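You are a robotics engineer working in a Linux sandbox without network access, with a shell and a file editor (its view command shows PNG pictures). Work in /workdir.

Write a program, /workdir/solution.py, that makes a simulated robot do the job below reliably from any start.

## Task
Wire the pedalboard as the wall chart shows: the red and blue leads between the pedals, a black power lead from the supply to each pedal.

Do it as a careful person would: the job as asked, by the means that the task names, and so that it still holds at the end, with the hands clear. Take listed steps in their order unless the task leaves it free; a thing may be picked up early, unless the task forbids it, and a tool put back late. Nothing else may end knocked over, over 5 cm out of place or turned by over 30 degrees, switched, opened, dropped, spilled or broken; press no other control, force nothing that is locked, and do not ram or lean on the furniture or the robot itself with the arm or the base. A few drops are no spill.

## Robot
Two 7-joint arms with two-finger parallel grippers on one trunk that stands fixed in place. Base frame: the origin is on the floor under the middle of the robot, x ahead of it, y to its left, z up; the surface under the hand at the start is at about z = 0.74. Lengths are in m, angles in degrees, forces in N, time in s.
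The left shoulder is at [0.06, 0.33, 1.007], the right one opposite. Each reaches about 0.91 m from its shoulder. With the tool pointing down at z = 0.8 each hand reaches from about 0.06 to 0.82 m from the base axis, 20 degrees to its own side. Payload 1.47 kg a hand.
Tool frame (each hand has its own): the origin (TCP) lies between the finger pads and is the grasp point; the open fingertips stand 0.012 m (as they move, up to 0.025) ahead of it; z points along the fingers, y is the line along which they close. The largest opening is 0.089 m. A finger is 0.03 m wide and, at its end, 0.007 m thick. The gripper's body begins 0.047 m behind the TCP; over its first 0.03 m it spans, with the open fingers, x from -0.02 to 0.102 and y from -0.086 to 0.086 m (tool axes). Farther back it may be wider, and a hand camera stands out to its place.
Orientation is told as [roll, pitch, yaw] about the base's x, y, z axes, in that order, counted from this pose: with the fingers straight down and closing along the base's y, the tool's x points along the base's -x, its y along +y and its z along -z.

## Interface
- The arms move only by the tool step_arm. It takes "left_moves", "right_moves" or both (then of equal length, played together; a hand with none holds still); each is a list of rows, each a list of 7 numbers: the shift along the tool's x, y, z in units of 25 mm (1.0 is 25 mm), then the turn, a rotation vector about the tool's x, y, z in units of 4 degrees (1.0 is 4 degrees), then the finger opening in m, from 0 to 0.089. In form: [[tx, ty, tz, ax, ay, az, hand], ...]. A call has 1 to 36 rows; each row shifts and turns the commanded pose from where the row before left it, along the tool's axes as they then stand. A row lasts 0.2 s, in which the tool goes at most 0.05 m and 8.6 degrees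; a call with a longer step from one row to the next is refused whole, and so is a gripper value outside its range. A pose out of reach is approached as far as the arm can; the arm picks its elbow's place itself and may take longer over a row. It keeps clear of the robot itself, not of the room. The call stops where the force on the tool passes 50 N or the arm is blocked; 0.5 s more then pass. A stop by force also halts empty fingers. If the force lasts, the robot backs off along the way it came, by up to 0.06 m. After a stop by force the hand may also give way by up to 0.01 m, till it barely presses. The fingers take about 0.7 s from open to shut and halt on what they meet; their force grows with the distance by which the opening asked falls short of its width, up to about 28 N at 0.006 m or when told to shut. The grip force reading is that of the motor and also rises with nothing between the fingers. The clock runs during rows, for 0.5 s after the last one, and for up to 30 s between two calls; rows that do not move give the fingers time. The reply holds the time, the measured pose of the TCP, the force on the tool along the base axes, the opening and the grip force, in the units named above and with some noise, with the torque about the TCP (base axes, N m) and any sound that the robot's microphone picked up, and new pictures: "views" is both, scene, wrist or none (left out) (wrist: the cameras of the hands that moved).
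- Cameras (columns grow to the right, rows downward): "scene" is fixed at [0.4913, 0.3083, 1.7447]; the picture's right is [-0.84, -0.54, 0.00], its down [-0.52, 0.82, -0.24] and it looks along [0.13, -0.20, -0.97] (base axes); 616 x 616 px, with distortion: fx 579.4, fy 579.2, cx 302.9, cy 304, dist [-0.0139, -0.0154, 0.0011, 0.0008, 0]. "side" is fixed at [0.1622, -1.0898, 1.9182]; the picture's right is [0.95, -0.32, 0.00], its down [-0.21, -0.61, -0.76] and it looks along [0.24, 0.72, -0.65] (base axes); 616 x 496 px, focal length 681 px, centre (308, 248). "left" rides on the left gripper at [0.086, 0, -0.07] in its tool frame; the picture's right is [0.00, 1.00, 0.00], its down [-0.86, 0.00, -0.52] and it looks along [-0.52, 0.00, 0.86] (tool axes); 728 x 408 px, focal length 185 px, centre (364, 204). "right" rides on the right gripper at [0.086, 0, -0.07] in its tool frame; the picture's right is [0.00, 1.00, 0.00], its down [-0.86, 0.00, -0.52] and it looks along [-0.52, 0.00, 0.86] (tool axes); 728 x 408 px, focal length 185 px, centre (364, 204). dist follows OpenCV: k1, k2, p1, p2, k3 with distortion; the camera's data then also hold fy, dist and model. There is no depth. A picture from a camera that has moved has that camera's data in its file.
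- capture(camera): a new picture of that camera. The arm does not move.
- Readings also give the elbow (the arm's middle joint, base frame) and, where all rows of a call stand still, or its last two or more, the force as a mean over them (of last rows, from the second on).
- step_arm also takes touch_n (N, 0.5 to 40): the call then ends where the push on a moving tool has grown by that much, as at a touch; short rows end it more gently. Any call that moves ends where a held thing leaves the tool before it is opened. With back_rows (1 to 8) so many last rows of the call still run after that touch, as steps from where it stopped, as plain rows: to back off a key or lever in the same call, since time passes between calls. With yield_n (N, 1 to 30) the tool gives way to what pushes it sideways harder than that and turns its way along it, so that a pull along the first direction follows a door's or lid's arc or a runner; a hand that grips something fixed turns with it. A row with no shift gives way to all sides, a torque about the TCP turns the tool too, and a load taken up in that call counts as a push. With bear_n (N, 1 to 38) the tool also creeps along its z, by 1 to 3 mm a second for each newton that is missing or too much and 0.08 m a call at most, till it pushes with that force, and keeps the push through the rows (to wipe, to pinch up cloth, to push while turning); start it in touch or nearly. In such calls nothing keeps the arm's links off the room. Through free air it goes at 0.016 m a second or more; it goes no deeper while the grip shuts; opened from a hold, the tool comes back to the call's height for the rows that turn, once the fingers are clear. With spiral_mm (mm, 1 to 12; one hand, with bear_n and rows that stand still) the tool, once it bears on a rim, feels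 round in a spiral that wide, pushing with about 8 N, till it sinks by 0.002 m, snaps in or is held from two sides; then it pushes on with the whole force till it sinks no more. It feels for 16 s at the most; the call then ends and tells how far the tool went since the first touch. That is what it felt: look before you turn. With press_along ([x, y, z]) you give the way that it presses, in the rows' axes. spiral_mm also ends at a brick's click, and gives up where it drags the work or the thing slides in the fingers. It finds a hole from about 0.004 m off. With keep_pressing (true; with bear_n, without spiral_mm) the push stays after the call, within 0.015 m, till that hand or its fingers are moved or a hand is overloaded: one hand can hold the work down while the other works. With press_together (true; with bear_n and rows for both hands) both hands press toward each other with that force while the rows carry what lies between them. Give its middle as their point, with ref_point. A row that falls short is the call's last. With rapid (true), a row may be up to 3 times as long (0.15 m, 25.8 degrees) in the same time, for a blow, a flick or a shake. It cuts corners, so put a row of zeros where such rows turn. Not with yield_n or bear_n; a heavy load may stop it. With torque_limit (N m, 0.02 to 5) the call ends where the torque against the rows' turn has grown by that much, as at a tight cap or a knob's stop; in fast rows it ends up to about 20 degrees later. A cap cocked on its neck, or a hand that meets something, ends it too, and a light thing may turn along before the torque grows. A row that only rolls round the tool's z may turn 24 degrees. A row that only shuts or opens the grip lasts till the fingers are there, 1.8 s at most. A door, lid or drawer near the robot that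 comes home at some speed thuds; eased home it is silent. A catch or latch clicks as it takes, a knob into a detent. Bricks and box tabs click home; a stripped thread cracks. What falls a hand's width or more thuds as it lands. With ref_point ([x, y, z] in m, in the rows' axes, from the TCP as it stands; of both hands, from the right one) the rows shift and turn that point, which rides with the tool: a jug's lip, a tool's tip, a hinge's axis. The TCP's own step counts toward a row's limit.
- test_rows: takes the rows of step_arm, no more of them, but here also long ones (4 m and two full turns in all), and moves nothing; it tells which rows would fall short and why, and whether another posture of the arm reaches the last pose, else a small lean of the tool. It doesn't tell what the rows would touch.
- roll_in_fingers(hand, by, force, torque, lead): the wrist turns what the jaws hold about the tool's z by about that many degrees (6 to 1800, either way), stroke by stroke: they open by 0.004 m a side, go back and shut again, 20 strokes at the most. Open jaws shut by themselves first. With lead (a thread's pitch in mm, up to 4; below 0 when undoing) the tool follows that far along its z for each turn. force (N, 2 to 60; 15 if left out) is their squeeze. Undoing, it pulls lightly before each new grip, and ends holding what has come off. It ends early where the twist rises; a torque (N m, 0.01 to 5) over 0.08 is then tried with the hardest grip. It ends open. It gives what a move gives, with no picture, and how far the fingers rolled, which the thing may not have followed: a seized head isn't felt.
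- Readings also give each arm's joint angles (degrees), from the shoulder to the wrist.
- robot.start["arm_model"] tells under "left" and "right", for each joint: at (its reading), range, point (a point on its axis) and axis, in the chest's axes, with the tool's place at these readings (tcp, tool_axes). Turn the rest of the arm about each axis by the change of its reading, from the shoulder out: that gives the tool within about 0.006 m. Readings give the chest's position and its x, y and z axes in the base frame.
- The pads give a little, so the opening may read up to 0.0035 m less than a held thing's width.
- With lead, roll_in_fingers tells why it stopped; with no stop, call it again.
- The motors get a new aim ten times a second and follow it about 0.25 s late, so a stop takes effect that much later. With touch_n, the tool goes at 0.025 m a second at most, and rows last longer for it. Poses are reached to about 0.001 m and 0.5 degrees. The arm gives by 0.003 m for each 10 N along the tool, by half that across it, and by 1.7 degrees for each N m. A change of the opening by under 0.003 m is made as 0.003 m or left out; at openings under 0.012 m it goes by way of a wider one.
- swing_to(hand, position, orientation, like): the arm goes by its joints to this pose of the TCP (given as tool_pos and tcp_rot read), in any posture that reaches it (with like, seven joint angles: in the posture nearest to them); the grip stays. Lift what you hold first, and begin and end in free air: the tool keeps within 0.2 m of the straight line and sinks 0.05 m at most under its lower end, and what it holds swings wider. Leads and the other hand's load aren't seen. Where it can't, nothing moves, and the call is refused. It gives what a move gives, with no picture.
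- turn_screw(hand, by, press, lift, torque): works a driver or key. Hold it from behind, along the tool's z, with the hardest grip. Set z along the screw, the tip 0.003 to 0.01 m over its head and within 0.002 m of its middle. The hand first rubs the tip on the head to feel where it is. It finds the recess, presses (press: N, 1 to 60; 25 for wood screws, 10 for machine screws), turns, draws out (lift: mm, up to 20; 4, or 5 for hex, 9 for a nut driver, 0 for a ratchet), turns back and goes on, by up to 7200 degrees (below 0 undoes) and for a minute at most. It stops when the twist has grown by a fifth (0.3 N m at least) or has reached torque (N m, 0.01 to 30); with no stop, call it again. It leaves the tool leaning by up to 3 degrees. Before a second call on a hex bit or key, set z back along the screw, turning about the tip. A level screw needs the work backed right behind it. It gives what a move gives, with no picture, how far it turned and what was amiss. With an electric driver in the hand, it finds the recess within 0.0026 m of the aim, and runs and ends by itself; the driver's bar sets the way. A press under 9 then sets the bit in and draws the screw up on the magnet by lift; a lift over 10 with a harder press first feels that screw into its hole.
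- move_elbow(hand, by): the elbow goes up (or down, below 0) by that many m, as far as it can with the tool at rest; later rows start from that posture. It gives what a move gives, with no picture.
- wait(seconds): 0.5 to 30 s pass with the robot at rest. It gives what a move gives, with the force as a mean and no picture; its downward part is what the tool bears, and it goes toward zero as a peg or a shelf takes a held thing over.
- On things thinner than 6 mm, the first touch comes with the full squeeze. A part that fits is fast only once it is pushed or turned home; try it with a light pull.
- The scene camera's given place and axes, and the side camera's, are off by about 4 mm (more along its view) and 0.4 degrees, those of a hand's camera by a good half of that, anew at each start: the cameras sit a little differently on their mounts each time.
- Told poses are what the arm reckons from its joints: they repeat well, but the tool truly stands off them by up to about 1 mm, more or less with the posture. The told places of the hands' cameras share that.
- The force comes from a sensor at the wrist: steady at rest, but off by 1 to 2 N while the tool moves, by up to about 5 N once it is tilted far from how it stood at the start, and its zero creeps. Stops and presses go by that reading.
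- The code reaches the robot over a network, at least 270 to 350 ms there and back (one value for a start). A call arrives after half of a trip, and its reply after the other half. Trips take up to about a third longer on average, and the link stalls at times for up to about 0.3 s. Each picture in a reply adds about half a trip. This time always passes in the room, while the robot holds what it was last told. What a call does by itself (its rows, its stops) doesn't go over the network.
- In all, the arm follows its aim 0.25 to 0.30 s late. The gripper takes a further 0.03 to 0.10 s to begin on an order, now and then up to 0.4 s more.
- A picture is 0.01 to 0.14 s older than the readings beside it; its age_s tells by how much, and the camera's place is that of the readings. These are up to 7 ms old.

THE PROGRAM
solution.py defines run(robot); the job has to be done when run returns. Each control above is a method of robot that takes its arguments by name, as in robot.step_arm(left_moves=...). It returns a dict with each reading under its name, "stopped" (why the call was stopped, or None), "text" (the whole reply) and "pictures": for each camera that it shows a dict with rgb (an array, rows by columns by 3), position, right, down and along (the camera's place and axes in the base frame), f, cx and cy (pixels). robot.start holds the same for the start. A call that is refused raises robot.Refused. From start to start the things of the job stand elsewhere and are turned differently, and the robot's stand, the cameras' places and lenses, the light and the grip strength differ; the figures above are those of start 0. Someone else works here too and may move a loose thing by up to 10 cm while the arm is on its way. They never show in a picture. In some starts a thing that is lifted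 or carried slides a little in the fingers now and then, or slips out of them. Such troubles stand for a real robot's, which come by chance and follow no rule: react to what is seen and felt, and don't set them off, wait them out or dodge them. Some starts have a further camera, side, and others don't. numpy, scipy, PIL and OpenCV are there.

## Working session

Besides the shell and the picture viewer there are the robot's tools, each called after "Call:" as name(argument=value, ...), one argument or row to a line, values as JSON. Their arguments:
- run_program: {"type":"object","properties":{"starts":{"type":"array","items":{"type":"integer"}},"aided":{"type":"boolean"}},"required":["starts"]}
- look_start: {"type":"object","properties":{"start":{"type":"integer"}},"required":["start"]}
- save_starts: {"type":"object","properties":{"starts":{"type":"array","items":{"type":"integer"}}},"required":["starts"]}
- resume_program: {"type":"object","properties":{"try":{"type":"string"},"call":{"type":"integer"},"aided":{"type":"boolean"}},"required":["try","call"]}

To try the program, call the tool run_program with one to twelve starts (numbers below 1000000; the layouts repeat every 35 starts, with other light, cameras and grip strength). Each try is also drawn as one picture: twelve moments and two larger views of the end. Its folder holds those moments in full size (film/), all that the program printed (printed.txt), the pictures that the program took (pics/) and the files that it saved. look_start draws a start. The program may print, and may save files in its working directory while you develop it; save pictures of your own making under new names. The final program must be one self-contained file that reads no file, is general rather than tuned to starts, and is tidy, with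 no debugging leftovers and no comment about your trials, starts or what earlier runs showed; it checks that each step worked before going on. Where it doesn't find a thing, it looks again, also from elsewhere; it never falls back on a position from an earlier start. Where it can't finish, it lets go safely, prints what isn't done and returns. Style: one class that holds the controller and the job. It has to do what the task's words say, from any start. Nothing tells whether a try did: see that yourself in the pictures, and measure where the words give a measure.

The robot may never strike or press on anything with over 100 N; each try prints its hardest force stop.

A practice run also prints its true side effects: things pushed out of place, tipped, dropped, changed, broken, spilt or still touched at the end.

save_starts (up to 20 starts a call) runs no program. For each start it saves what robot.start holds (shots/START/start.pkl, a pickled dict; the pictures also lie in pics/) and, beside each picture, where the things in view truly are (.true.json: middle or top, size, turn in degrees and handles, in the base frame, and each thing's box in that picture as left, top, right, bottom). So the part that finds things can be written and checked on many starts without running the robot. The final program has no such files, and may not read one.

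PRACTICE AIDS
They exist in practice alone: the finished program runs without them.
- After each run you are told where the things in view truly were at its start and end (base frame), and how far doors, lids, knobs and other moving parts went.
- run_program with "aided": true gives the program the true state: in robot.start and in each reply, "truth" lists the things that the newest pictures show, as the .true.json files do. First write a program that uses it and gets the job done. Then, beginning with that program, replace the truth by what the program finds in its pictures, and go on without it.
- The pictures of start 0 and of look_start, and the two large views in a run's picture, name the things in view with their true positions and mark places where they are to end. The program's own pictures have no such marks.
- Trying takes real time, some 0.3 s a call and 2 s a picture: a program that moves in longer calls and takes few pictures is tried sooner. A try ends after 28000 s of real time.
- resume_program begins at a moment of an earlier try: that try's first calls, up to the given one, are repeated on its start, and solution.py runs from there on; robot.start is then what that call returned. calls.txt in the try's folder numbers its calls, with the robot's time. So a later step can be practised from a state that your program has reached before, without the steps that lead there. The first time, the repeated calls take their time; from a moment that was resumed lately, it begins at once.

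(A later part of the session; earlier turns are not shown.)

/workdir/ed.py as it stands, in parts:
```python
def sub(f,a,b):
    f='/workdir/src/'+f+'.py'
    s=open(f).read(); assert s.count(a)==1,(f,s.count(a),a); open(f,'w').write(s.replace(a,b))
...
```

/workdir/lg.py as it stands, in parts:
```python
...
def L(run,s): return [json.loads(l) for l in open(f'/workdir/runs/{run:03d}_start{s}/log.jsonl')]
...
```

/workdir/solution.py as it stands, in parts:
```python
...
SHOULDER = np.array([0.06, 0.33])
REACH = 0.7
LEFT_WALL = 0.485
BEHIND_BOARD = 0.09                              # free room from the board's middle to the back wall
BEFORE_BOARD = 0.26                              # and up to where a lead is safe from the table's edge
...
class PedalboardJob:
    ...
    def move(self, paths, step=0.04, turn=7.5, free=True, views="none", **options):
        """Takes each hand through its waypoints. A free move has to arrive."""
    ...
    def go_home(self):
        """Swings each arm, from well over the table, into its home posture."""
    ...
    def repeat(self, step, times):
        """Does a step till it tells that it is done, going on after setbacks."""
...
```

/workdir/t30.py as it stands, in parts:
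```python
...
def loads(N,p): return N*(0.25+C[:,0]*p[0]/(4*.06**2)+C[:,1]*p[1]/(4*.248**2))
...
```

```bash
cd /workdir; cat src/d_job.py
```

```text
    # ------------------------------------------------------------------ looking round

    def lookouts(self, distance, shift, height=0.213, pitch=5, yaws=(180, -180)):
        """Poses from which the two hands' cameras see the board and the table before it."""
        left = min(0.17, 0.3 - self.board[1])
        return {"left": [self.before_board(distance, shift + left, height, pitch, yaws[0])],
                "right": [self.before_board(distance, shift - 0.2, height, pitch, yaws[1])]}

    def unfold(self):
        """Takes the hands apart, turning the way that their last joints allow, and home."""
        paths = {}
        for hand, side in SIDE.items():
            yaw = self.aim[hand][5]
            paths[hand] = [np.array([0.46, 0.2 * side, 1.02, 0, 0, yaw + 45 * np.sign(180 * side - yaw)])]
        self.move(paths)
        return self.go_home()

    def calibrate(self):
        """Finds the board, and the hand cameras' mounting errors from two opposite views of it."""
        self.go_home()
        distance, shift = ((0.05, -0.03), (0.1, -0.08), (0.02, 0.0))[next(self.looks) % 3]
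        views = self.look(self.lookouts(distance, shift, 0.17, 20))
        views += self.look(self.lookouts(distance + 0.035, shift, 0.185, 15, (40, -10)))
        self.fit_board(views, calibrate=True)
        self.back_wall = self.board[0] + BEHIND_BOARD
        self.note("calibrated", self.board, *self.mounts.values())
        return True

    def survey(self):
        """Updates the board's pose and the maps of the table; gives the plugs that are part way in."""
        self.go_home()
        self.opening = dict.fromkeys(SIDE, WIDE)
        back, shift = ((-0.02, -0.02), (0, 0), (0.03, -0.04))[next(self.looks) % 3]
        over = self.look(self.lookouts(0.1, shift))
        self.fit_board(over)
        before = self.look(self.lookouts(0.19 + back, shift - 0.08))
        part_way = self.check_sockets(over)
        self.table = self.colour_maps(over + before, (self.board[0] - 0.4, -0.5), (self.board[0] + 0.05, 0.56))
        return part_way

    def gap_of(self, socket, spot):
        return FACE - local(self.board, spot)[0] - PLUGS[socket.colour]["half"]

    def check_sockets(self, views):
        """Takes back sockets whose plug has come loose; gives the plugs that are only part way in."""
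        maps = self.colour_maps(views, self.board[:2] - 0.3, self.board[:2] + 0.3, SOCKET_HEIGHT)
        part_way = {}
        for socket in self.tries:
            spot, score = self.find_in_socket(maps, socket)
            if score < -0.15 or (score > 0.45 and self.gap_of(socket, spot) > SEATED_GAP + 0.003):
                self.seated.discard(socket)
            if socket not in self.seated and score > (-0.1 if socket in self.caught else 0.45):
                part_way[socket] = spot
        self.note("sockets", self.board, *["%.0f/%.2f" % (1e3 * self.gap_of(s, self.find_in_socket(maps, s)[0]), self.find_in_socket(maps, s)[1]) for s in self.tries])
        return part_way

    # ------------------------------------------------------------------ choosing a plug

    def choose_patch_plugs(self, socket, partner):
        plugs = self.find_plugs(self.table, socket.colour)
        if partner in self.seated:
            anchor = self.before_board(0.015, partner.y, 0)
            return [plug for plug, _ in plugs if math.dist(plug[:2], anchor[:2]) < 0.23][:1]
        plugs = [plug for plug, score in plugs[:2] if score > 0.6 * plugs[0][1]]
        return sorted(plugs, key=lambda plug: abs(local(self.board, plug[:3])[1] - socket.y + 0.05))

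    def mark_blank(self, pose):
        self.blanks.append(pose)
        self.misses += 1

    def blanks_at(self, pose):
        return sum(math.dist(pose[:2], blank[:2]) < 0.02 for blank in self.blanks)

    def rate_power_plugs(self, facing=None):
        """The black plugs on the table, each with its cable and a merit for being a true plug."""
        for plug, score in self.find_plugs(self.table, "black", facing):
            cable, seen = self.trace(self.table, "black", plug)
            yield plug, cable, 2 * min(score, 0.7) + seen.mean() - 0.7 * self.blanks_at(plug)

    def choose_first_end(self, socket):
        """The plug at the right end of a loose power lead.

        A plug that has been in the hand goes first. So do leads near the board, and a plug that a
        finished lead would lie across."""
        options, known = [], self.whereabouts.get(socket)
        for plug, cable, merit in self.rate_power_plugs():
            x, y, _ = local(self.board, plug[:3])
            if known is not None and not self.blanks_at(known):
                merit += 0.8 * ramp(math.dist(plug[:2], known[:2]), 0.08, 0.03)
            merit += 0.4 * ramp(merit, 2.0, 2.3) * ramp(math.dist((x, y), (FACE - 0.08, -0.15)), 0.12, 0.05)
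            merit += 3 * cable[:, 0].mean() + 0.5 * ramp(cable[-1, 1] - plug[1], 0, 0.3)
            options.append((merit - np.interp(y, (-0.55, -0.45, -0.17, 0.1), (0.8, 0, 0, 1.5)), plug))
        self.note("merits", *["(%d %d) %.2f" % (*(1e3 * p[:2]), m) for m, p in sorted(options, key=lambda o: -o[0])])
        return [max(options, key=lambda option: option[0])[1]] if options else []

    def choose_second_end(self, socket, partner):
        """The loose plug of the power lead that sits in partner, going by where it was and by where
        the cable, followed either way for its length, comes to an end."""
        known, trust, options = self.whereabouts[socket], 0.5 ** self.misses, []
        anchor = self.before_board(0.016, partner.y, POWER["radius"], 0, self.board[5])
        lead, seen = self.trace(self.table, "black", anchor)
        end = lead[-1] + [0, 0, 0, 0, 0, 180]
        others = self.strangers + [(pose, 0.08) for key, pose in self.whereabouts.items()
                                   if key not in {socket, *self.seated}]
        for plug, cable, merit in self.rate_power_plugs(known[5]):
            (ahead, left, _), away = local(known, plug[:3]), math.dist(plug[:2], known[:2])
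            merit += 2.5 * trust * ramp(math.hypot(ahead + 0.005, 2 * left), 0.06, 0.01)
            merit += 2 * ramp(math.dist(plug[:2], end[:2]), 0.02, 0.008)
            merit += ramp(math.dist(cable[-1, :2], anchor[:2]), 0.07, 0.03)
            merit -= 3 * any(math.dist(plug[:2], other[:2]) < np.clip(away, 0.011, leeway)
                             for other, leeway in others)
            options.append((merit - ramp(away, 0.15, 0.35), plug))
        self.note("merits", end, seen.mean(), *["(%d %d) %.2f" % (*(1e3 * p[:2]), m) for m, p in sorted(options, key=lambda o: -o[0])])
        merit, plug = max(options, key=lambda option: option[0], default=(0.0, None))
        if merit > max(2.7 - 0.25 * self.misses, 1.3):
            self.whereabouts[socket] = plug
            return [plug]
        if self.misses and seen.mean() > 0.95 and not self.blanks_at(end):
            return [end]
        self.crowded |= any(math.dist(known[:2], other[:2]) < 0.035 for other, _ in others)
        return [self.find_cable(self.table, known) if self.crowded else known]

    def power_plugs_in_front(self):
        """Black plugs that lie where the patch leads will hang over them."""
        plugs = [plug for plug, _, merit in self.rate_power_plugs() if merit > 1.75]
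        spots = [local(self.board, plug[:3]) for plug in plugs]
        return [plug for plug, (x, y, _) in zip(plugs, spots) if FACE - x < 0.065 and -0.12 < y < 0.25]

    # ------------------------------------------------------------------ planning a grip and a way

    @staticmethod
    def hold_for(hand, colour, turn=180, lean=0.0):
        """A hold on the rear of a plug's body that keeps the fingertips off the table it lies on.

        Turned by 180 degrees, the hand has its camera on the side of the tip; it leans to the rear."""
        height = 0.0015 + 0.015 * math.sin(math.radians(lean)) - PLUGS[colour]["radius"]
        grip = compose(np.array([-0.006, 0, height, 0, -lean, 0]), np.array([0, 0, FINGERTIP, 0, 0, turn]))
        return Hold(hand, colour, grip)

    def hold_to_insert(self, socket):
        return self.hold_for(socket.hand, socket.colour, lean=6 * ramp(self.stretch(socket), 0.695, 0.725))

    def stretch(self, socket):
        """How far the socket is from the shoulder of the arm that plugs it."""
        x, y = self.before_board(0.02, socket.y, 0)[:2]
        return math.dist((x, SIDE[socket.hand] * y), SHOULDER)

    @staticmethod
    def hand_at(hold, plug):
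        """The pose of the hand when the plug that it holds has this pose."""
        pose = compose(plug, hold.grip)
        return np.r_[pose[:5], wrap(pose[5], 180 * SIDE[hold.hand])]

    def in_range(self, hand, pose):
        """Whether the hand reaches a pose, with its last joint in range and its camera off the walls."""
        ahead, outward = pose[:2] * [1, SIDE[hand]] - SHOULDER
        joint = SIDE[hand] * pose[5] - math.degrees(math.atan2(outward, ahead))
        return (math.hypot(ahead, outward) < REACH and 35 < joint < (345 if hand == "left" else 322)
                and pose[1] + np.interp(pose[5], (185, 235), (0.06, 0.11)) < LEFT_WALL
                and pose[0] + np.interp(abs(wrap(pose[5])), (90, 135), (0.06, 0.11)) < self.back_wall)

    def clear_roll(self, hold, plug):
        """The least roll round the plug with which the hand stays off the board, if any."""
        ahead, aside, over = CAMERA_HOUSING
        hull = [(x, side * (AJAR / 2 + thick), height) for side in (1, -1)
                for x in (-0.015, 0, 0.015) for height, thick in FINGER_FLANK]
        hull = np.r_[hull, grid((-ahead, -ahead / 2), (-aside, aside), [over])] - [0, 0, FINGERTIP]
        boxes = self.solids()
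        for roll in (0, 4, -4, 8, -8, 12, -12):
            hand = self.hand_at(hold, np.r_[plug[:3], roll, plug[4:]])
            points = local(self.board, place(hand, hull))[:, None]
            if np.maximum(boxes[:, 0] - points, points - boxes[:, 1]).max(2).min() > 0.003:
                return roll
        return None

    def loop_gap(self, pose):
        """How far a pose lies, seen from above, outside the loops in which finished patch leads hang."""
        x, y, _ = local(self.board, pose[:3])
        middles = [(one.y + other.y) / 2 for one, other in WIRING[:2] if {one, other} <= self.seated]
        return min((math.hypot(max(FACE - x - 0.056, 0), y - middle) - 0.03 for middle in middles), default=1.0)

    def on_bend(self, anchor, bend, height):
        """The pose of a patch lead's free plug when the cable bends by that angle from its socket."""
        reach = 0.2 * np.exp(1j * np.radians(bend) * np.linspace(-0.3, 1.2, 40).clip(0, 1)).mean()
        return self.before_board(reach.real, anchor.y - reach.imag, height, 0, self.board[5] + 180 + bend)

    def clutter(self, pose, points):
        """How much of the table at these points round a pose is covered by leads."""
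        return sum(self.read_map(self.table, colour, place(pose, points)[None]).mean() for colour in PLUGS)

    def free_spot(self, plug, socket):
        """A pose for a plug, well before the board and toward its hand's side, with little round it."""
        y = local(self.board, plug[:3])[1] - plug[1]
        y += np.clip(plug[1], *((0.05, 0.32) if socket.hand == "left" else (-0.14, -0.04)))
        height, heading = PLUGS[socket.colour]["radius"], 90 * np.sign(wrap(plug[5]))
        spots = [self.before_board(distance, y + shift, height, 0, heading)
                 for distance, shift in grid(np.arange(0.14, 0.225, 0.01), (-0.02, 0, 0.02))]
        room = grid(np.linspace(-0.036, 0.036, 13), np.linspace(-0.024, 0.024, 17), [0])
        return min(spots, key=lambda spot: self.clutter(spot, room) + 0.5 * math.dist(spot[:2], plug[:2]))

    def way_for(self, plug, socket, partner, direct):
        """Poses that take a plug, without straining its lead, toward the socket if direct, else
        to a spot on the table from which it can be taken there.

        A cable that runs under a patch lead's loop is drawn out from there before it is lifted."""
        way = [shifted(plug, up=0.02)]
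        if socket.colour == "black" and self.loop_gap(shifted(plug, ahead=-0.05)) < 0.005:
            way.append(way[0] - [0.08, 0, 0, 0, 0, 0])
        way.append(np.r_[place(way[-1], [-0.02, 0, 0.05]), 0, 0, plug[5]])
        if socket.colour != "black" and partner in self.seated:
            bend = wrap(plug[5] - self.board[5] - 180, 60 * np.sign(partner.y - local(self.board, plug[:3])[1]))
            goal = (120 if direct else 55) * np.sign(partner.y - socket.y)
            bends = np.linspace(bend, goal, math.ceil(abs(goal - bend) / 40) + 1)[1:]
            way += [self.on_bend(partner, angle, 0.07) for angle in bends]
            return way if direct else way + [self.on_bend(partner, goal, PATCH["radius"])]
        if not direct:
            spot = self.free_spot(plug, socket)
            return way + [shifted(spot, up=0.063), spot]
        if socket.colour != "black":
            return way + [self.before_board(0.125, socket.y - 0.09, 0.21, 0, 55)]
        return way

    def plan(self, plugs, socket, partner, aside):
        """Chooses a plug and a hold, and tells whether the plug can go straight to the socket.

        For that the hand's camera has to be on the side of the tip, where it is over the board,
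        and a power plug has to be gripped upright."""
        options = [(hold, False) for hold in self.plain_holds(socket.hand, socket.colour)]
        if not aside:
            options.insert(0, (self.hold_to_insert(socket), True))
        for (hold, direct), plug in itertools.product(options, plugs):
            roll, way = self.clear_roll(hold, plug), self.way_for(plug, socket, partner, direct)
            if ((roll == 0 if direct and socket.colour == "black" else roll is not None)
                    and all(self.in_range(hold.hand, self.hand_at(hold, pose)) for pose in [plug] + way)):
                return plug, hold, direct
        self.crowded = True
        raise Setback(f"the {socket.colour} plug cannot be gripped where it lies")

    def plain_holds(self, first, colour):
        hands = sorted(SIDE, key=lambda hand: hand != first)
        return [self.hold_for(hand, colour, turn) for hand in hands for turn in (0, 180)]

    # ------------------------------------------------------------------ picking up and carrying

    def measure_plug(self, plug, hold, tipped):
        """Looks at the plug from close by, from its side and along it.

        A patch plug is tipped onto its tip by a cable that comes down from a socket."""
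        hand, colour = hold.hand, hold.colour
        self.opening[hand] = AJAR
        above = np.r_[self.hand_at(hold, plug)[:2], TABLE + 0.1, 0, 0, self.hand_at(hold, plug)[5]]
        asides = [above + [0, 0, 0, 0, 0, turn] for turn in (-90, 90)]
        asides = sorted((pose for pose in asides if self.in_range(hand, pose)),
                        key=lambda pose: abs(abs(pose[5]) - 170))
< truncated lines 255-378 >
...e by, where there is room
        for the fingers, and draws it out. A power plug that crowds a patch plug goes in its stead."""
        colour = socket.colour
        for other, score in self.find_plugs(self.table, "black") if colour != "black" else ():
            if score > 0.5 and math.dist(other[:2], plug[:2]) < 0.045:
                plug, colour = other, "black"
                break
        beside = grid(np.linspace(-0.021, 0.021, 8), np.outer((-1, 1), np.arange(0.005, 0.02, 0.003)).flat, [0])
        options = []
        for spot, seen in list(zip(*self.trace(self.table, colour, plug)))[3:45]:
            if not seen or self.loop_gap(spot) < 0.028:
                continue
            (x, y, height), length = local(self.board, spot[:3]), math.dist(spot[:2], plug[:2])
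            out = self.before_board(FACE - x if FACE - x > 0.13 else 0.13 + 0.6 * length, y, height, 0, spot[5])
            way = [spot] + [np.r_[max(pose[0], self.board[0] - BEFORE_BOARD), pose[1:]]
                            for pose in (out, shifted(out, ahead=-0.06))]
            cost = self.clutter(spot, beside) + 2.5 * length + 0.1 * self.blanks_at(spot)
            options += [(cost, length, hold, way) for hold in self.plain_holds(socket.hand, colour)
                        if all(self.in_range(hold.hand, self.hand_at(hold, pose))
                               and self.clear_roll(hold, pose) == 0 for pose in way)][:1]
        if not options:
            return False
        _, length, hold, way = min(options, key=lambda option: option[0])
        self.note("pull", plug, way[0], hold.hand, len(options))
        try:
            end = self.drag_cable(hold, way)
        except Setback:
            self.blanks.append(way[0])
            raise
        toward = unit(plug[:2] - end)
        heading = math.degrees(math.atan2(toward[1], toward[0]))
        self.whereabouts[self.socket], self.misses = np.r_[end + length * toward, plug[2], 0, 0, heading], 0
        return True

    def drag_cable(self, hold, way):
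        """Grips a cable at the first pose and drags it gently through the others; gives where it ends."""
        hand = hold.hand
        low, *way = (self.hand_at(hold, pose) for pose in way)
        self.make_room(hand)
        self.opening[hand] = LOOSE
        try:
            self.move({hand: [shifted(low, up=0.12), shifted(low, up=0.02)]}, step=0.03)
            self.move({hand: [shifted(low, up=-0.001)]}, step=0.003, free=False, touch_n=4)
            self.note("pulling", self.pose(hand) - low)
            width = self.grip(hand, 0.0)
            self.note("pulling", width)
            if not 0.001 < width < PLUGS[hold.colour]["cable"] + 0.001:
                raise Setback(f"the grip on the {hold.colour} cable is {1000 * width:.1f} mm wide")
            self.move({hand: [shifted(low, up=0.012)]})
            self.move({hand: [shifted(pose, up=0.012) for pose in way]}, step=0.003, free=False, touch_n=3)
            self.note("pulled", self.pose(hand) - way[-1], self.now[hand + "_grip_width"])
            if self.now["stopped"]:
                self.move({hand: [self.aim[hand] + np.r_[0.02 * unit((low - self.aim[hand])[:2]), 0, 0, 0, 0]]})
            return self.pose(hand)[:2]
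        finally:
            self.let_go(hand)

    # ------------------------------------------------------------------ plugging in

    def at_socket(self, socket, depth, height=SOCKET_HEIGHT):
        """A plug's pose with its tip that deep in the socket, rolled toward a far shoulder."""
        plug = PLUGS[socket.colour]
        pose = self.before_board(plug["half"] + plug["pin"] - depth, socket.y, height, 0, self.board[5])
        pose[3] = -20 * SIDE[socket.hand] * ramp(self.stretch(socket), 0.67, 0.71)
        return pose

    def bring_over(self, socket):
        """Takes the hand to a spot over and before the socket, and checks the board from there."""
        for _ in range(3):
            ready = self.at_socket(socket, -0.015, 0.09)
            self.carry([ready], step=0.03, views="wrist")
            self.fit_board(self.views_of(self.now))
            self.note("refit", self.board, self.at_socket(socket, -0.015, 0.09) - ready)
            if math.dist(ready[:3], self.at_socket(socket, -0.015, 0.09)[:3]) < 0.015:
                return ready
        raise Setback("the board does not stay in one place")

    def held(self, pose):
        """The pose of the plug in a hand that has this pose."""
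        return compose(pose, inverse(self.hold.grip))

    def progress(self, socket):
        """How deep the plug is in the socket, and how far left and up of it, going by the hand."""
        self.note("at", (1e3 * local(self.at_socket(socket, 0), self.held(self.pose(socket.hand))[:3])).round(1), self.force(socket.hand), self.now.get("heard") or "", (self.now["stopped"] or "")[28:60])
        return local(self.at_socket(socket, 0), self.held(self.pose(socket.hand))[:3])

    def push(self, socket, plug, depth, step=0.05, **options):
        """Aims the plug, from this pose, straight on to that depth."""
        mouth = self.at_socket(socket, 0)
        goal = np.r_[place(mouth, [depth, *local(mouth, plug[:3])[1:]]), plug[3:]]
        self.carry([goal], step=step, free=False, **options)

    def find_mouth(self, socket):
        """Brings the tip into the socket, feeling round for it where it meets the rim."""
        hand, idle = socket.hand, self.force(socket.hand)
        self.push(socket, self.held(self.aim[hand]), PLUGS[socket.colour]["pin"] + 0.003, 0.003, touch_n=5)
        depth = self.progress(socket)[0]
        if depth < 0.005 and socket not in self.seated:
            self.play({hand: [[0.0] * 7] * 3}, bear_n=6, spiral_mm=6, press_along=[1, 0, 0])
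            self.aim[hand] = self.pose(hand) - np.r_[self.force(hand) - idle, 0, 0, 0] / STIFFNESS
            if self.progress(socket)[0] < min(depth + 0.0008, 0.003) and socket not in self.seated:
                raise Setback(f"the plug did not find {socket.name}")

    @staticmethod
    def rear_raised(socket, pose, lift):
        """A plug's pose, swung round its tip so that its middle stands that much higher."""
        lever = PLUGS[socket.colour]["half"] + 0.9 * PLUGS[socket.colour]["pin"]
        return compose(pose, np.array([0, 0, lift, 0, math.degrees(lift / lever), 0]))

    def slide_in(self, socket):
        """Levels a plug whose tip is in the mouth, and slides a patch plug in up to the catch."""
        plug, (depth, left, up) = PLUGS[socket.colour], self.progress(socket)
        found = shifted(self.at_socket(socket, depth), left=left, up=up)
        level = self.rear_raised(socket, found, -plug["tilt"] * up)
        self.carry([level], free=False)
        if plug is PATCH:
            self.push(socket, level, plug["pin"], 0.003, touch_n=7)
            if self.progress(socket)[0] < 0.006:
                raise Setback(f"the plug binds in the mouth of {socket.name}")

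    def hold_board(self, socket):
        """Sets the idle hand, shut, on a top where there are no controls; gives it and its idle force.

        That hand has its camera turned outward, away from the other hand and the back wall."""
        if socket.hand == "left":
            hand, x, y = "right", -0.022, np.clip(socket.y - 0.19, -0.21, -0.155)
        else:
            hand, x, y = "left", 0.009, 0.03 if socket.y < -0.17 else 0.085
        top = self.before_board(FACE - x, y, TOP, 0, self.board[5])
        top[3:5] = -10 * SIDE[hand], -20 * ramp(math.dist(top[:2] * [1, SIDE[hand]], SHOULDER), 0.66, 0.76)
        touch = self.hand_at(Hold(hand, None, np.array([0, 0, FINGERTIP, 0, 0, 270 * SIDE[hand]])), top)
        self.opening[hand] = 0.0
        self.move({hand: [touch + [0, 0, height, 0, 0, 0] for height in (0.1, 0.015)]})
        idle = self.force(hand)
        self.move({hand: [touch - [0, 0, 0.01, 0, 0, 0]]}, step=0.004, free=False, touch_n=4)
        if not self.now["stopped"]:
            raise Setback(f"the {hand} hand did not find the top of the board")
        return hand, idle

    def bear_down(self, hand, idle):
        for _ in range(3):
            lack = 24 - (self.force(hand) - idle)[2]
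            if lack > 5:
                self.move({hand: [self.aim[hand] - np.array([0.26, 0, 1, 0, 0, 0]) * lack / 2000]}, free=False)
        self.note("holding", self.force(hand))

    def press_home(self, socket):
        """Takes the plug past the catch with short, firm pushes, while the board is held.

        The arm sags under such a push, which would jam the pin; so it is aimed a little upward."""
        if socket in self.seated:
            return
        holder = self.hold_board(socket)
        plug, level = PLUGS[socket.colour], self.held(self.pose(socket.hand))
        for share, lift in plug["pushes"]:
            if socket not in self.seated:
                self.bear_down(*holder)
                depth, straight = self.progress(socket)[0], self.rear_raised(socket, level, lift)
                goal = max(depth + share * plug["catch"], plug["pin"]) + 0.006
                self.push(socket, straight, depth - 0.003)
                self.push(socket, straight - plug["sag"] * SAG, goal)
                self.push(socket, straight, self.progress(socket)[0])

    def insert(self, socket):
        """Plugs the held plug in. Where that fails it is drawn out again, unless the catch holds it."""
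        self.carry([self.at_socket(socket, -0.013), self.at_socket(socket, -0.008)], step=0.015)
        self.way_back.append(self.at_socket(socket, -0.015))
        self.whereabouts[socket] = self.at_socket(socket, -0.025, PLUGS[socket.colour]["radius"])
        self.find_mouth(socket)
        if socket not in self.seated:
            self.slide_in(socket)
        self.press_home(socket)
        if socket not in self.seated:
            pull = PLUGS[socket.colour]["pull"]
            self.push(socket, self.held(self.aim[socket.hand]), -0.01, 0.003, touch_n=pull)
            self.note("drawn", self.progress(socket))
            if self.now["stopped"]:
                self.caught.add(socket)
                self.way_back = []
            raise Setback(f"the plug did not snap into {socket.name}")
        self.way_back = []

    # ------------------------------------------------------------------ the job

    def make_room(self, hand):
        self.move({idle: [HOME[idle][0]] for idle in SIDE if idle != hand})

    def connect(self, socket, partner):
        """One try at plugging one end of a lead into a socket; partner is the other end's socket.

        At the outset, power plugs that lie close before the sockets are moved out of the way."""
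        in_front = self.power_plugs_in_front() if sum(self.tries.values()) <= 4 and not self.seated else []
        if in_front:
            plugs, (partner, socket) = in_front, WIRING[-1]
        elif socket.colour != "black":
            plugs = self.choose_patch_plugs(socket, partner)
        elif partner in self.seated:
            plugs = self.choose_second_end(socket, partner)
        else:
            plugs = self.choose_first_end(socket)
        crowded, self.crowded = self.crowded, False
        if not plugs:
            raise Setback(f"no loose {socket.colour} plug is in sight")
        if not (crowded and self.pull_clear(plugs[0], socket)):
            self.fetch(*self.plan(plugs, socket, partner, aside=bool(in_front)), socket, partner)

    def fetch(self, plug, hold, direct, socket, partner):
        """Picks a plug up and, if direct, plugs it in; else lays it down in a better place."""
        self.note("plan", plug, hold.hand, hold.grip[3:].round(1), direct)
        self.make_room(hold.hand)
        try:
            plug = self.measure_plug(plug, hold, tipped=partner in self.seated)
            self.pick_up(plug, hold)
            way = self.way_for(plug, socket, partner, direct)
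            if direct:
                self.way_back = [plug] + way
                self.carry(way, step=0.03)
                if socket.colour == "black" and partner not in self.seated:
                    self.tug(socket, partner)
                self.way_back.append(self.bring_over(socket))
                self.insert(socket)
            else:
                self.way_back = [plug] + way[:2]
                self.ease(way[:-1])
                self.way_back = way[:-3:-1]
        finally:
            self.let_go(hold.hand)

    def finish(self, socket, spot):
        """Grips a plug that stands in its socket, levels it and presses it home.

        One that already looked home and cannot be pressed any farther has no snap left to give."""
        hand, plug = socket.hand, PLUGS[socket.colour]
        self.hold = self.hold_to_insert(socket)
        self.caught.discard(socket)
        self.make_room(hand)
        self.opening[hand] = LOOSE
        try:
            self.bring_over(socket)
            gap = self.gap_of(socket, spot)
            depth = plug["pin"] - max(gap, plug["catch"])
            self.pick_up(self.at_socket(socket, depth) - [0, 0, 0.0013, 0, 3, 0], self.hold)
            self.caught.add(socket)
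            self.carry([self.at_socket(socket, depth)], free=False)
            self.press_home(socket)
            if gap < SEATED_GAP:
                self.seated.add(socket)
        finally:
            self.let_go(hand)

    def advance(self):
        """Looks at the table and works at the first open socket; tells whether the work is over."""
        part_way = self.survey()
        for lead in WIRING:
            socket, partner = sorted(lead, key=lambda socket: socket in self.seated)
            if socket not in self.seated:
                if self.tries[socket] == TRIES:
                    break
                self.socket = socket
                self.tries[socket] += 1
                self.note("socket", socket.name)
                if socket in part_way:
                    self.finish(socket, part_way[socket])
                else:
                    self.connect(socket, partner)
                return False
        return True

    def repeat(self, step, times):
        """Does a step till it tells that it is done, going on after setbacks."""
        for _ in range(times):
            try:
                if step():
                    return True
            except (Setback, self.robot.Refused) as setback:
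                print(f"Setback: {setback}")
                self.note("SETBACK", str(setback)[:110])
        return False

    def work(self):
        ready = self.repeat(self.unfold, 2) and self.repeat(self.calibrate, 4)
        checked = ready and self.repeat(self.advance, 60)
        self.repeat(self.go_home, 3)
        missing = [socket.name for lead in WIRING for socket in lead if socket not in self.seated]
        if missing:
            print("Not done: no plug is home in", ", ".join(missing))
        else:
            print("All ten plugs are home." if checked else "Not done: the last check of the plugs.")
```

```bash
cd /workdir; sed -n 250,382p src/d_job.py; cat src/z_run.py; python - <<'E'
from lg import L
G=L(46,701); print([k for k in G[3]]); print(G[3]['chest position'])
import glob,json
print(sorted({json.loads(open(f).readline())['chest position'][2] for f in glob.glob('runs/04*/log.jsonl')}))
E
```

```text
        self.opening[hand] = AJAR
        above = np.r_[self.hand_at(hold, plug)[:2], TABLE + 0.1, 0, 0, self.hand_at(hold, plug)[5]]
        asides = [above + [0, 0, 0, 0, 0, turn] for turn in (-90, 90)]
        asides = sorted((pose for pose in asides if self.in_range(hand, pose)),
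                        key=lambda pose: abs(abs(pose[5]) - 170))
        views = [self.look({hand: [pose]})[0] for pose in asides[:1] + [above]]
        maps = self.colour_maps(views, plug[:2] - 0.09, plug[:2] + 0.09)
        for seen, score in self.find_plugs(maps, colour, plug[5]):
            ahead, left, _ = local(plug, seen[:3])
            if score > 0.45 and abs(ahead) < 0.025 and abs(left) < 0.012 and abs(wrap(seen[5] - plug[5])) < 30:
                break
        else:
            self.crowded = self.blanks_at(plug) > 0
            self.mark_blank(plug)
            raise Setback(f"the {colour} plug is no longer there")
        if colour == "black":
            seen = self.find_front(views[0], seen)
        elif tipped:
            seen += [0, 0, 0.0018, 0, 7.5, 0]
        self.note("fits", plug, seen, score)
        roll = self.clear_roll(hold, seen)
        if roll is None:
            self.crowded = True
            raise Setback(f"the {colour} plug lies too close to the board")
        return seen + [0, 0, 0, roll, 0, 0]

    def pick_up(self, plug, hold):
        """Grips the plug's body with the fingertips just off the table, or over a cable beside it."""
        hand, colour = hold.hand, hold.colour
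        dip = (AJAR / 2 + 0.007) * abs(math.sin(math.radians(plug[3])))
        goal = shifted(self.hand_at(hold, plug), up=max(dip - 0.0007, 0))
        self.move({hand: [shifted(goal, up=0.05)]}, step=0.025)
        self.move({hand: [goal]}, step=0.003, free=False, touch_n=4)
        self.note("landed", goal, self.pose(hand) - goal)
        if local(goal, self.pose(hand)[:3])[2] > 0.0035:
            self.crowded = True
            raise Setback(f"the fingers landed on something beside the {colour} plug")
        for second in (False, True):
            if second:
                self.grip(hand, AJAR)
                self.move({hand: [shifted(goal, up=0.003)]})
            width = self.grip(hand, 0.0)
            self.note("grasp", plug, width)
            if -0.0015 < width - 2 * PLUGS[colour]["radius"] < 0.001:
                ahead, _, up = local(plug, self.pose(hand)[:3])
                self.hold, self.misses = hold._replace(grip=np.r_[ahead, 0, up, hold.grip[3:]]), 0
                return
        self.crowded = width > 2 * PLUGS[colour]["radius"]
        if not self.crowded:
            self.mark_blank(plug)
        raise Setback(f"the grip on the {colour} plug is {1000 * width:.1f} mm wide")

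    def carry(self, poses, **options):
        """Takes the held plug through these poses, and checks that it is still there."""
        hand, colour = self.hold.hand, self.hold.colour
        try:
            self.move({hand: [self.hand_at(self.hold, pose) for pose in poses]}, **options)
        finally:
            if self.now[hand + "_grip_width"] < 2 * PLUGS[colour]["radius"] - 0.003:
                plug = self.held(self.pose(hand))
                self.whereabouts[self.socket] = np.r_[plug[:2], TABLE + PLUGS[colour]["radius"], 0, 0, plug[5]]
                self.way_back = []
                raise Setback(f"the {colour} plug slipped out of the fingers")

    def ease(self, poses):
        """Carries the held plug slowly, and gives up where it is held back, as by a snagged cable."""
        self.carry(poses, step=0.003, free=False, touch_n=3)
        self.note("eased", self.force(self.hold.hand), (self.now["stopped"] or "")[28:60])
        if self.now["stopped"]:
            self.crowded = True
            raise Setback(f"the {self.hold.colour} plug is held back")

    def let_go(self, hand):
        """Lays a plug that is still held down at the end of its way back, and lifts the open hand."""
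        way, self.way_back = self.way_back[::-1], []
        try:
            if way[1:]:
                self.carry(way[:-1], step=0.02, free=False)
            if way:
                self.carry(way[-1:], step=0.003, free=False, touch_n=4)
                self.whereabouts[self.socket] = way[-1]
        finally:
            if self.opening[hand] == 0:
                self.grip(hand, LOOSE)
            for low in sorted(SIDE, key=lambda other: other != hand):
                self.rise(low)

    def tug(self, socket, partner):
        """Draws the held power lead to the right till the left camera sees which plug follows, and
        that plug lies apart from others, within reach of the left hand and of the socket."""
        def watch():
            views = self.views_of({**self.now, **self.robot.capture(camera="left")})
            return self.colour_maps(views, (self.board[0] - 0.4, -0.2), (self.board[0] + 0.05, 0.56))

        self.move({"left": self.lookouts(0.19, -0.08)["left"]})
        anchor, plug, before = self.before_board(0.02, socket.y, 0), self.way_back[-1], watch()
        stride, excess = 0.05, math.inf
        for _ in range(7):
            plug = plug - [0, stride, 0, 0, 0, 0]
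            if plug[1] < -0.46 or not self.in_range(socket.hand, self.hand_at(self.hold, plug)):
                break
            self.ease([plug])
            seen, followers, self.strangers, stride = self.find_plugs(watch(), "black", 90), [], [], 0.04
            for other, score in seen:
                near = other[:3] + 0.002 * grid((-1, 0, 1), (-1, 0, 1), [0])
                earlier = self.plug_scores(before, "black", near, other[5]).max()
                span = math.dist(other[:2], plug[:2])
                self.note("watch", other, score, earlier, math.dist(other[:2], plug[:2]))
                if earlier > score - 0.15:
                    self.strangers.append((other, 0.011 + 0.02 * ramp(score, 0.6, 0.7)))
                elif score - max(earlier, 0) > 0.3 and -0.07 < span - SPAN < 0.05:
                    followers.append((abs(span - SPAN) - 0.05 * score, other))
            excess = math.inf
            if followers:
                follower = self.whereabouts[partner] = min(followers, key=lambda option: option[0])[1]
                excess = max(math.dist(follower[:2], anchor[:2]) - 0.455, follower[1] - 0.36)
                self.note("follower", follower, excess)
                gaps = [math.dist(other[:2], follower[:2]) for other, score in seen if score > 0.45]
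                taut = abs(math.dist(follower[:2], plug[:2]) - SPAN) < 0.025
                if excess > 0:
                    stride = excess + 0.012
                elif taut and not any(0 < gap < 0.036 for gap in gaps):
                    break
        if excess > 0:
            self.blanks.append(self.way_back[0])
            raise Setback("no plug was seen to follow the black lead")

    def pull_clear(self, plug, socket):
        """Parts a crowded plug from its neighbours: takes its cable close by, where there is room
        for the fingers, and draws it out. A power plug that crowds a patch plug goes in its stead."""
        colour = socket.colour
        for other, score in self.find_plugs(self.table, "black") if colour != "black" else ():
            if score > 0.5 and math.dist(other[:2], plug[:2]) < 0.045:


def run(robot):
    PedalboardJob(robot).work()
['stopped', 'text', 'time_s', 'left_tool_pos', 'left_tcp_rot', 'left_wrist_force', 'left_ft_torque', 'left_grip_width', 'left_grip_force', 'left_joint angles', 'left_elbow', 'right_tool_pos', 'right_tcp_rot', 'right_wrist_force', 'right_ft_torque', 'right_grip_width', 'right_grip_force', 'right_joint angles', 'right_elbow', "left joints allow a turn about the tool's z of", "right joints allow a turn about the tool's z of", 'the left forearm leant on something, up to 9 N', 'chest position', 'chest axes', 'stops so far', 'call', 'n', 'args', 'pics']
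[-0.0001, -0.0001, 1.0071]
[1.0068, 1.0069, 1.007, 1.0071, 1.0072]
```

```bash
cd /workdir; cp -r src src_v12; python - <<'E'
from ed import *
sub('d_job','''        """Takes the hands apart, turning the way that their last joints allow, and home."""
''','''        """Takes the hands apart, turning the way that their last joints allow, and home.

        A low left elbow is raised first, or the wrist would swing out to the wall."""
''')
sub('d_job','''        self.move(paths)
        return self.go_home()
''','''        self.move(paths)
        lack = ELBOW_UP - self.now["left_elbow"][2]
        if lack > 0.02:
            self.now = self.robot.move_elbow(hand="left", by=float(lack))
        return self.go_home()
''')
sub('d_job','''        ready = self.repeat(self.unfold, 2) and self.repeat(self.calibrate, 4)
        checked = ready and self.repeat(self.advance, 60)
''','''        self.repeat(self.unfold, 2)
        checked = self.repeat(self.calibrate, 4) and self.repeat(self.advance, 60)
''')
sub('a_head','''REACH = 0.7
''','''REACH = 0.7
ELBOW_UP = 1.3
''')
E
python fin.py solution.py && python lint.py solution.py; cat src/b_see.py
```

```text
1202 lines; longest 112
unused global run
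unused def run
unused def __init__
unused local search_board row
undefined []
    # ------------------------------------------------------------------ pictures

    @staticmethod
    def views_of(reply):
        """The reply's pictures, each with a mask of what the camera's own hand leaves free."""
        views = []
        for name, picture in reply["pictures"].items():
            free = np.ones(picture["rgb"].shape[:2], np.float32)
            if name in SIDE:
                gap = 810 * reply[name + "_grip_width"]
                hand = np.array([(0, 204), (0, 131), (1.1 * gap - 5, 131), (0.9 * gap - 5, 66),
                                 (gap - 5, 16), (gap + 20, 16), (gap + 62, 81),
                                 (0.6 * gap + 175, 141), (270, 204)])
                for side in (1, -1):
                    corners = hand * [side, 1] + [picture["cx"], picture["cy"]]
                    cv2.fillPoly(free, [corners.astype(np.int32)], 0)
            views.append(dict(
                name=name, rgb=picture["rgb"].astype(np.float32), free=free, mixes={},
                eye=np.array(picture["position"], float), f=picture["f"],
                axes=np.array([picture["right"], picture["down"], picture["along"]], float),
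                centre=np.array([picture["cx"], picture["cy"]]) - 0.5))
        return views

    def project(self, view, points, mounts=None):
        """Pixels of points, with the camera's mounting error; far off for points behind it."""
        mount = (mounts or self.mounts).get(view["name"], np.zeros(6))
        axes = Rotation.from_rotvec(mount[3:]).as_matrix() @ view["axes"]
        ray = (points - view["eye"] - mount[:3] @ view["axes"]) @ axes.T
        return ray[..., :2] / np.maximum(ray[..., 2:], 1e-3) * view["f"] + view["centre"]

    def measure_edges(self, view, pose, mounts, reach):
        """Finds the board's outline in a picture, within reach (m) of where the pose puts it.

        Gives the points in view, the edge's pixel and normal at each, and a weight."""
        found = [(np.zeros((0, 3)), np.zeros((0, 2)), np.zeros((0, 2)), np.zeros(0))]
        for mix, points, along, outward in self.board_outline(local(pose, view["eye"])):
            depth = (place(pose, points) - view["eye"]) @ view["axes"][2]
            if not (depth > 0.04).any():
                continue
            if mix not in view["mixes"]:
                view["mixes"][mix] = cv2.GaussianBlur(view["rgb"] @ np.float32(mix), (0, 0), 0.7)
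            pixels, ahead, outside = (self.project(view, place(pose, points + 0.001 * step), mounts)
                                      for step in (0, along, outward))
            tangent = unit(ahead - pixels)
            normal = tangent[:, ::-1] * [1, -1]
            normal *= np.sign(((outside - pixels) * normal).sum(1, keepdims=True))
            span = max(2.5, reach * view["f"] / np.median(depth[depth > 0.04]))
            steps = np.arange(-span - 1, span + 1.01, 0.5)
            lines = pixels[:, None] + steps[:, None] * normal[:, None]
            profile = sum(sample(view["mixes"][mix], lines + k * tangent[:, None])
                          for k in (-1.2, 0, 1.2)) / 3
            fall, steps = profile[:, :-4] - profile[:, 4:], steps[2:-2]
            best = np.argmax(fall * np.exp(-0.5 * (steps / span) ** 2), 1).clip(1, len(steps) - 2)
            before, peak, after = (fall[np.arange(len(best)), best + k] for k in (-1, 0, 1))
            shift = steps[best] + 0.25 * (before - after) / np.minimum(
                before - 2 * peak + after, -1e-6)
            is_edge = (peak >= before) & (peak >= after) & (peak > 4)
            weight = is_edge * peak / (abs(peak) + 12)
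            seen = (depth > 0.04) & (sample(view["free"], lines).min(1) > 0.99)
            edge = pixels + (is_edge * shift)[:, None] * normal
            found.append((points[seen], edge[seen], normal[seen], weight[seen]))
        return [np.concatenate(part) for part in zip(*found)]

    def align(self, views, pose, calibrate):
        """Fits the board's pose to its edges, and with calibrate the hand cameras' mounting errors.

        Gives both, the number of outline points that agree, and their share of those in view."""
        hands = list(SIDE) if calibrate else []
        scale = np.array([0.05, 0.05, 0, 0, 0, 10] + [0.0025, 0.0025, 0.003, 0.004, 0.004, 0.004] * len(hands))
        start = np.r_[pose, np.zeros(6 * len(hands))]

        def unpack(state):
            values = start + scale * state
            return values[:6], dict(zip(hands, values[6:].reshape(-1, 6))) or self.mounts

        def misses(state):
            fitted, mounts = unpack(state)
            return np.concatenate([((self.project(view, place(fitted, points), mounts) - edge) * normal).sum(1)
                                   for view, (points, edge, normal, _) in zip(views, edges)])

        state = np.zeros(len(scale))
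        for reach in (0.008, 0.005, 0.004, 0.003, 0.002, 0.002):
            edges = [self.measure_edges(view, *unpack(state), reach) for view in views]
            weight, miss = np.concatenate([e[3] for e in edges]), misses(state)
            slope = np.stack([(misses(state + 1e-4 * step) - miss) / 1e-4
                              for step in np.eye(len(state))], 1)
            change = np.zeros(len(state))
            for _ in range(8):
                trust = weight / (1 + ((miss + slope @ change) / max(0.5, 150 * reach)) ** 2)
                change = -np.linalg.solve(slope.T @ (trust[:, None] * slope) + np.eye(len(state)),
                                          slope.T @ (trust * miss) + state)
            state += change
        agree = int(((abs(misses(state)) < 0.9) & (weight > 0)).sum())
        return *unpack(state), agree, agree / max(len(weight), 1)

    # ------------------------------------------------------------------ seeing the board

    @staticmethod
    def board_outline(eye, names=tuple(UNITS)):
        """Points on the units' silhouettes as seen from eye, with directions along and out."""
        outline = []
        for name in names:
            box, mix = UNITS[name]
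            facing = np.array([eye < box[0], eye > box[1]])
            points, along = [], []
            for a, i, j in itertools.product(range(3), (0, 1), (0, 1)):
                b, c = (a + 1) % 3, (a + 2) % 3
                if facing[i, b] != facing[j, c]:
                    count = int((box[1, a] - box[0, a]) / 0.007)
                    edge = np.linspace(box[0], box[1], count + 2)[1:-1]
                    edge[:, b], edge[:, c] = box[i, b], box[j, c]
                    points += list(edge)
                    along += [np.eye(3)[a]] * count
            points, along = np.array(points), np.array(along)
            shown = np.ones(len(points), bool)
            for other in set(UNITS) - {name}:
                cuts = (UNITS[other][0][:, None] + [[[-0.002]], [[0.002]]] - points) / (eye - points)
                enter, leave = cuts.min(0).max(1), cuts.max(0).min(1)
                shown &= (enter > leave) | (leave < 0)
            outward = unit(np.cross(along, points - eye))
            outward *= np.sign(((points - box.mean(0)) * outward).sum(1, keepdims=True))
            outline.append((mix, points[shown], along[shown], outward[shown]))
        return outline

    def search_board(self, views):
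        """The board's rough pose, from the green and the orange pedal side by side."""
        hues = []
        for view in views:
            logs = np.log(cv2.GaussianBlur(view["rgb"], (0, 0), 1.0) + 6)
            redness = logs[..., 0] - logs[..., 1]
            for name, hue in (("compressor", ramp(-redness, 0.15, 0.4)),
                              ("overdrive", ramp(redness, 0.5, 0.8))):
                hues.append((view, name, cv2.GaussianBlur((hue - 0.3) * view["free"], (0, 0), 1.0)))
        pose = np.array([0.65, 0.1, TABLE, 0, 0, 0])
        for fine, spans, steps in ((False, (0.3, 0.39, 42), (0.015, 0.015, 6)),
                                   (True, (0.045, 0.021, 21), (0.003, 0.003, 1.2))):
            xs, ys, yaws = (middle + np.arange(-span, span + 1e-6, step)
                            for middle, span, step in zip(pose[[0, 1, 5]], spans, steps))
            places = grid(xs, ys, [TABLE])
            score = np.zeros((len(yaws), len(places)))
            for view, name, hue in hues:
                if fine:
                    _, rim, _, outward = self.board_outline(local(pose, view["eye"]), [name])[0]
                    points = np.r_[(rim - 0.004 * outward)[::2], (rim + 0.004 * outward)[::2]]
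                    signs = np.repeat([1, -1], len(points) // 2)
                else:
                    low, high = UNITS[name][0]
                    points = low + grid((0.03, 0.25, 0.5, 0.9), (0.1, 0.5, 0.9), [1]) * (high - low)
                    signs = np.ones(len(points))
                for row, yaw in zip(score, yaws):
                    turned = place(np.array([0, 0, 0, 0, 0, yaw]), points)
                    row += warp(hue, self.project(view, places[:, None] + turned)) @ signs
            turn, spot = np.unravel_index(score.argmax(), score.shape)
            pose = np.r_[places[spot], 0, 0, yaws[turn]]
        return pose

    def fit_board(self, views, calibrate=False):
        """Updates the board's pose from these views, whether it has stayed or been moved."""
        fits = [self.align(views, guess, calibrate) for guess in (self.board, self.search_board(views))]
        pose, mounts, agree, share = fits[int(fits[1][2] > 1.2 * fits[0][2])]
        self.note("fit", [(a, round(s, 2), *(1e3 * (p - self.board)[:2]).round().tolist()) for p, _, a, s in fits])
        if agree < 20 or share < 0.15:
            raise Setback("the board was not found")
        self.board, self.mounts = pose, mounts

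    # ------------------------------------------------------------------ seeing plugs

    def colour_maps(self, views, low, high, height=0.007):
        """How red, blue and black each cell between two corners looks, at a height over the table.

        The board is left out, and so are the plugs in it that stand over that height."""
        xs, ys = np.arange(low[0], high[0], CELL), np.arange(low[1], high[1], CELL)
        cells = np.stack(np.meshgrid(xs, ys, [TABLE + height], indexing="ij"), -1)[:, :, 0]
        disc = cv2.getStructuringElement(cv2.MORPH_ELLIPSE, (23, 23))
        sums, total = np.zeros((3, len(xs), len(ys))), 0.0
        for view in views:
            free = view["free"].copy()
            for near, far in [BOARD_SHADOW, *self.solids()] if height < SOCKET_HEIGHT else BOARD_SOLIDS:
                corners = place(self.board, grid((near[0], far[0]), np.linspace(near[1], far[1], 12),
                                                 (near[2], far[2])))
                corners = corners[(corners - view["eye"]) @ view["axes"][2] > 0.015]
                if len(corners) > 2:
                    hull = cv2.convexHull(self.project(view, corners).astype(np.int32))
                    cv2.fillConvexPoly(free, hull, 0)
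            pixels = self.project(view, cells)
            steep = ramp(unit(view["eye"] - cells)[..., 2], 0.3, 1.0)
            weight = (warp(free, pixels) > 0.99) * steep ** 4
            if weight.max() < 0.01:
                continue
            top = warp(cv2.GaussianBlur(view["rgb"], (0, 0), 0.5), pixels) + 2
            tints = top[weight > 0.2 * weight.max()]
            r, g, b = np.moveaxis(top / np.median(tints / tints[:, 1:2], 0), -1, 0)
            light = cv2.morphologyEx(cv2.GaussianBlur(g, (0, 0), 1.0), cv2.MORPH_CLOSE, disc)
            yellow = cv2.GaussianBlur(ramp((g - b) / (g + 0.1 * light), 0.3, 0.45), (0, 0), 2.0)
            cloth = cv2.morphologyEx(np.float32(yellow > 0.6), cv2.MORPH_CLOSE, disc)
            red, blue = ramp((r - g) / light, 0.15, 0.7), ramp((b - r) / light, 0.3, 0.8)
            black = ramp(1 - r / light, 0.2, 0.65) * (1 - blue)
            sums += weight * np.array([red, blue, black]) * (1 - cv2.dilate(cloth, np.ones((7, 7))))
            total += weight
        maps = np.float32(sums / np.maximum(total, 1e-4))
        return dict(zip(PLUGS, maps), corner=np.array(low[:2]))

    def solids(self):
        """Boxes, in the board's axes, round the board and the plugs that sit in it."""
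        boxes = list(BOARD_SOLIDS)
        for socket in self.seated:
            plug = PLUGS[socket.colour]
            size = np.array([plug["half"] + 0.005, plug["radius"], plug["radius"]])
            middle = np.array([FACE - size[0], socket.y, SOCKET_HEIGHT])
            boxes.append([middle - size, middle + size])
        return np.array(boxes)

    @staticmethod
    def read_map(maps, colour, points):
        return warp(maps[colour], ((points[..., :2] - maps["corner"]) / CELL)[..., ::-1])

    def plug_scores(self, maps, colour, spots, heading):
        """How well the map shows a plug's body, with a cable behind it, at each spot."""
        radius, half = PLUGS[colour]["radius"], PLUGS[colour]["half"]
        across = np.arange(-0.006, 0.0061, CELL)

        def read(along, aside):
            turned = place(np.array([0, 0, 0, 0, 0, heading]), grid(along, aside, [0]))
            return self.read_map(maps, colour, spots[:, None] + turned).reshape(len(spots), len(along), -1)

        body, tail = np.linspace(0.002 - half, half - 0.002, 6), half + np.array([0.012, 0.019, 0.026, 0.033])
        parts = ((1.0, body, radius - 0.002), (-0.6, body, radius + 0.0045),
                 (-0.4, (half + 0.004, half + 0.007), 0.0045), (-0.25, (-half - 0.012, -half - 0.02), 0.0065))
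        behind, ahead = (read(sign * tail, across).max(2).mean(1) for sign in (-1, 1))
        return (sum(share * read(along, (-aside, aside)).mean((1, 2)) for share, along, aside in parts)
                + 0.6 * np.minimum(behind - 0.7, 0) - 0.2 * ahead)

    def find_plugs(self, maps, colour, facing=None):
        """Poses of the plugs of one colour that lie on the table, each with a score, best first.

        Where another cable makes it doubtful which end is the tip, facing is the likely heading."""
        radius, half = PLUGS[colour]["radius"], PLUGS[colour]["half"]
        solid = cv2.GaussianBlur(maps[colour], (0, 0), 0.003 / CELL)
        spots = np.argwhere(solid > 0.45)[:20000] * CELL + maps["corner"]
        if not len(spots):
            return []
        spots = np.c_[spots, np.full(len(spots), TABLE + radius)]
        headings = np.arange(0, 360, 6.0)
        scores = np.array([self.plug_scores(maps, colour, spots, heading) for heading in headings])
        if facing is not None:
            scores -= 0.25 * ramp(abs(wrap(headings - facing)), 40, 120)[:, None]
        best, plugs = scores.max(0), []
        while best.max() > 0.2 and len(plugs) < 16:
            spot = best.argmax()
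            plugs.append((np.r_[spots[spot], 0, 0, headings[scores[:, spot].argmax()]], best[spot]))
            apart = local(plugs[-1][0], spots)
            best[np.hypot(apart[:, 0] / (2.2 * half), apart[:, 1] / (1.6 * radius)) < 1] = 0
        return plugs

    def find_in_socket(self, maps, socket):
        """Where a plug that stands in the socket has its middle, and the score for that."""
        plug = PLUGS[socket.colour]
        offsets = grid(np.arange(-0.003, plug["pin"] + 0.003, 0.0005), (-0.001, 0, 0.001), [0])
        spots = place(self.before_board(plug["half"], socket.y, SOCKET_HEIGHT, 0, self.board[5]), -offsets)
        scores = self.plug_scores(maps, socket.colour, spots, self.board[5])
        return spots[scores.argmax()], scores.max()

    def trace(self, maps, colour, plug):
        """Follows a cable from its plug for a power lead's length, straight on at crossings.

        Gives poses along it that face the plug, and whether a cable was seen at each."""
        stride, bends = 0.005, grid(np.arange(-24, 25, 3), np.arange(-15, 16, 1.5))
        angles = np.radians(bends[:, :1] + bends[:, 1:] * np.arange(7))
        arcs = stride * np.cumsum(np.exp(1j * angles), 1)
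        effort = 0.0004 * bends[:, 0] ** 2 + 0.003 * bends[:, 1] ** 2
        heading = -np.exp(1j * np.radians(plug[5]))
        here, poses, seen = complex(*plug[:2]) + 0.02 * heading, [], []
        for _ in range(round((CABLE + 0.01) / stride)):
            ahead = here + heading * arcs
            cover = ramp(self.read_map(maps, colour, np.stack([ahead.real, ahead.imag], -1)), 0.1, 0.6)
            best = np.argmax(cover.mean(1) - effort)
            here, heading = ahead[best, 0], heading * arcs[best, 0] / stride
            poses.append([here.real, here.imag, plug[2], 0, 0, np.angle(-heading, deg=True)])
            seen.append(cover[best, 0] > 0.4)
        return np.array(poses), np.array(seen)

    def find_cable(self, maps, near):
        """The pose of a hidden power plug, close to near, behind which a cable is best seen."""
        tail = grid(np.arange(-0.065, -0.019, 0.003), [0], [0])
        changes = grid((-0.02, 0), np.arange(-0.024, 0.025, 0.003), [0], [0], [0], range(-45, 46, 9))
        return max((compose(near, change) for change in changes),
                   key=lambda pose: self.read_map(maps, "black", place(pose, tail)[None]).mean())

    def find_front(self, view, plug):
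        """Moves a power plug's pose along its axis to where the dark body meets the bright pin."""
        along = np.arange(-0.016, 0.0161, 0.0005)
        probes = place(plug, grid(POWER["half"] + 0.001 + along, np.linspace(-0.0045, 0.0045, 7), [0]))
        light = np.log(sample(view["rgb"][..., 0], self.project(view, probes)) + 10)
        rise = np.correlate(light.reshape(len(along), -1).mean(1), [-1] * 4 + [0] + [1] * 4)
        return shifted(plug, ahead=along[4 + rise.argmax()])
```

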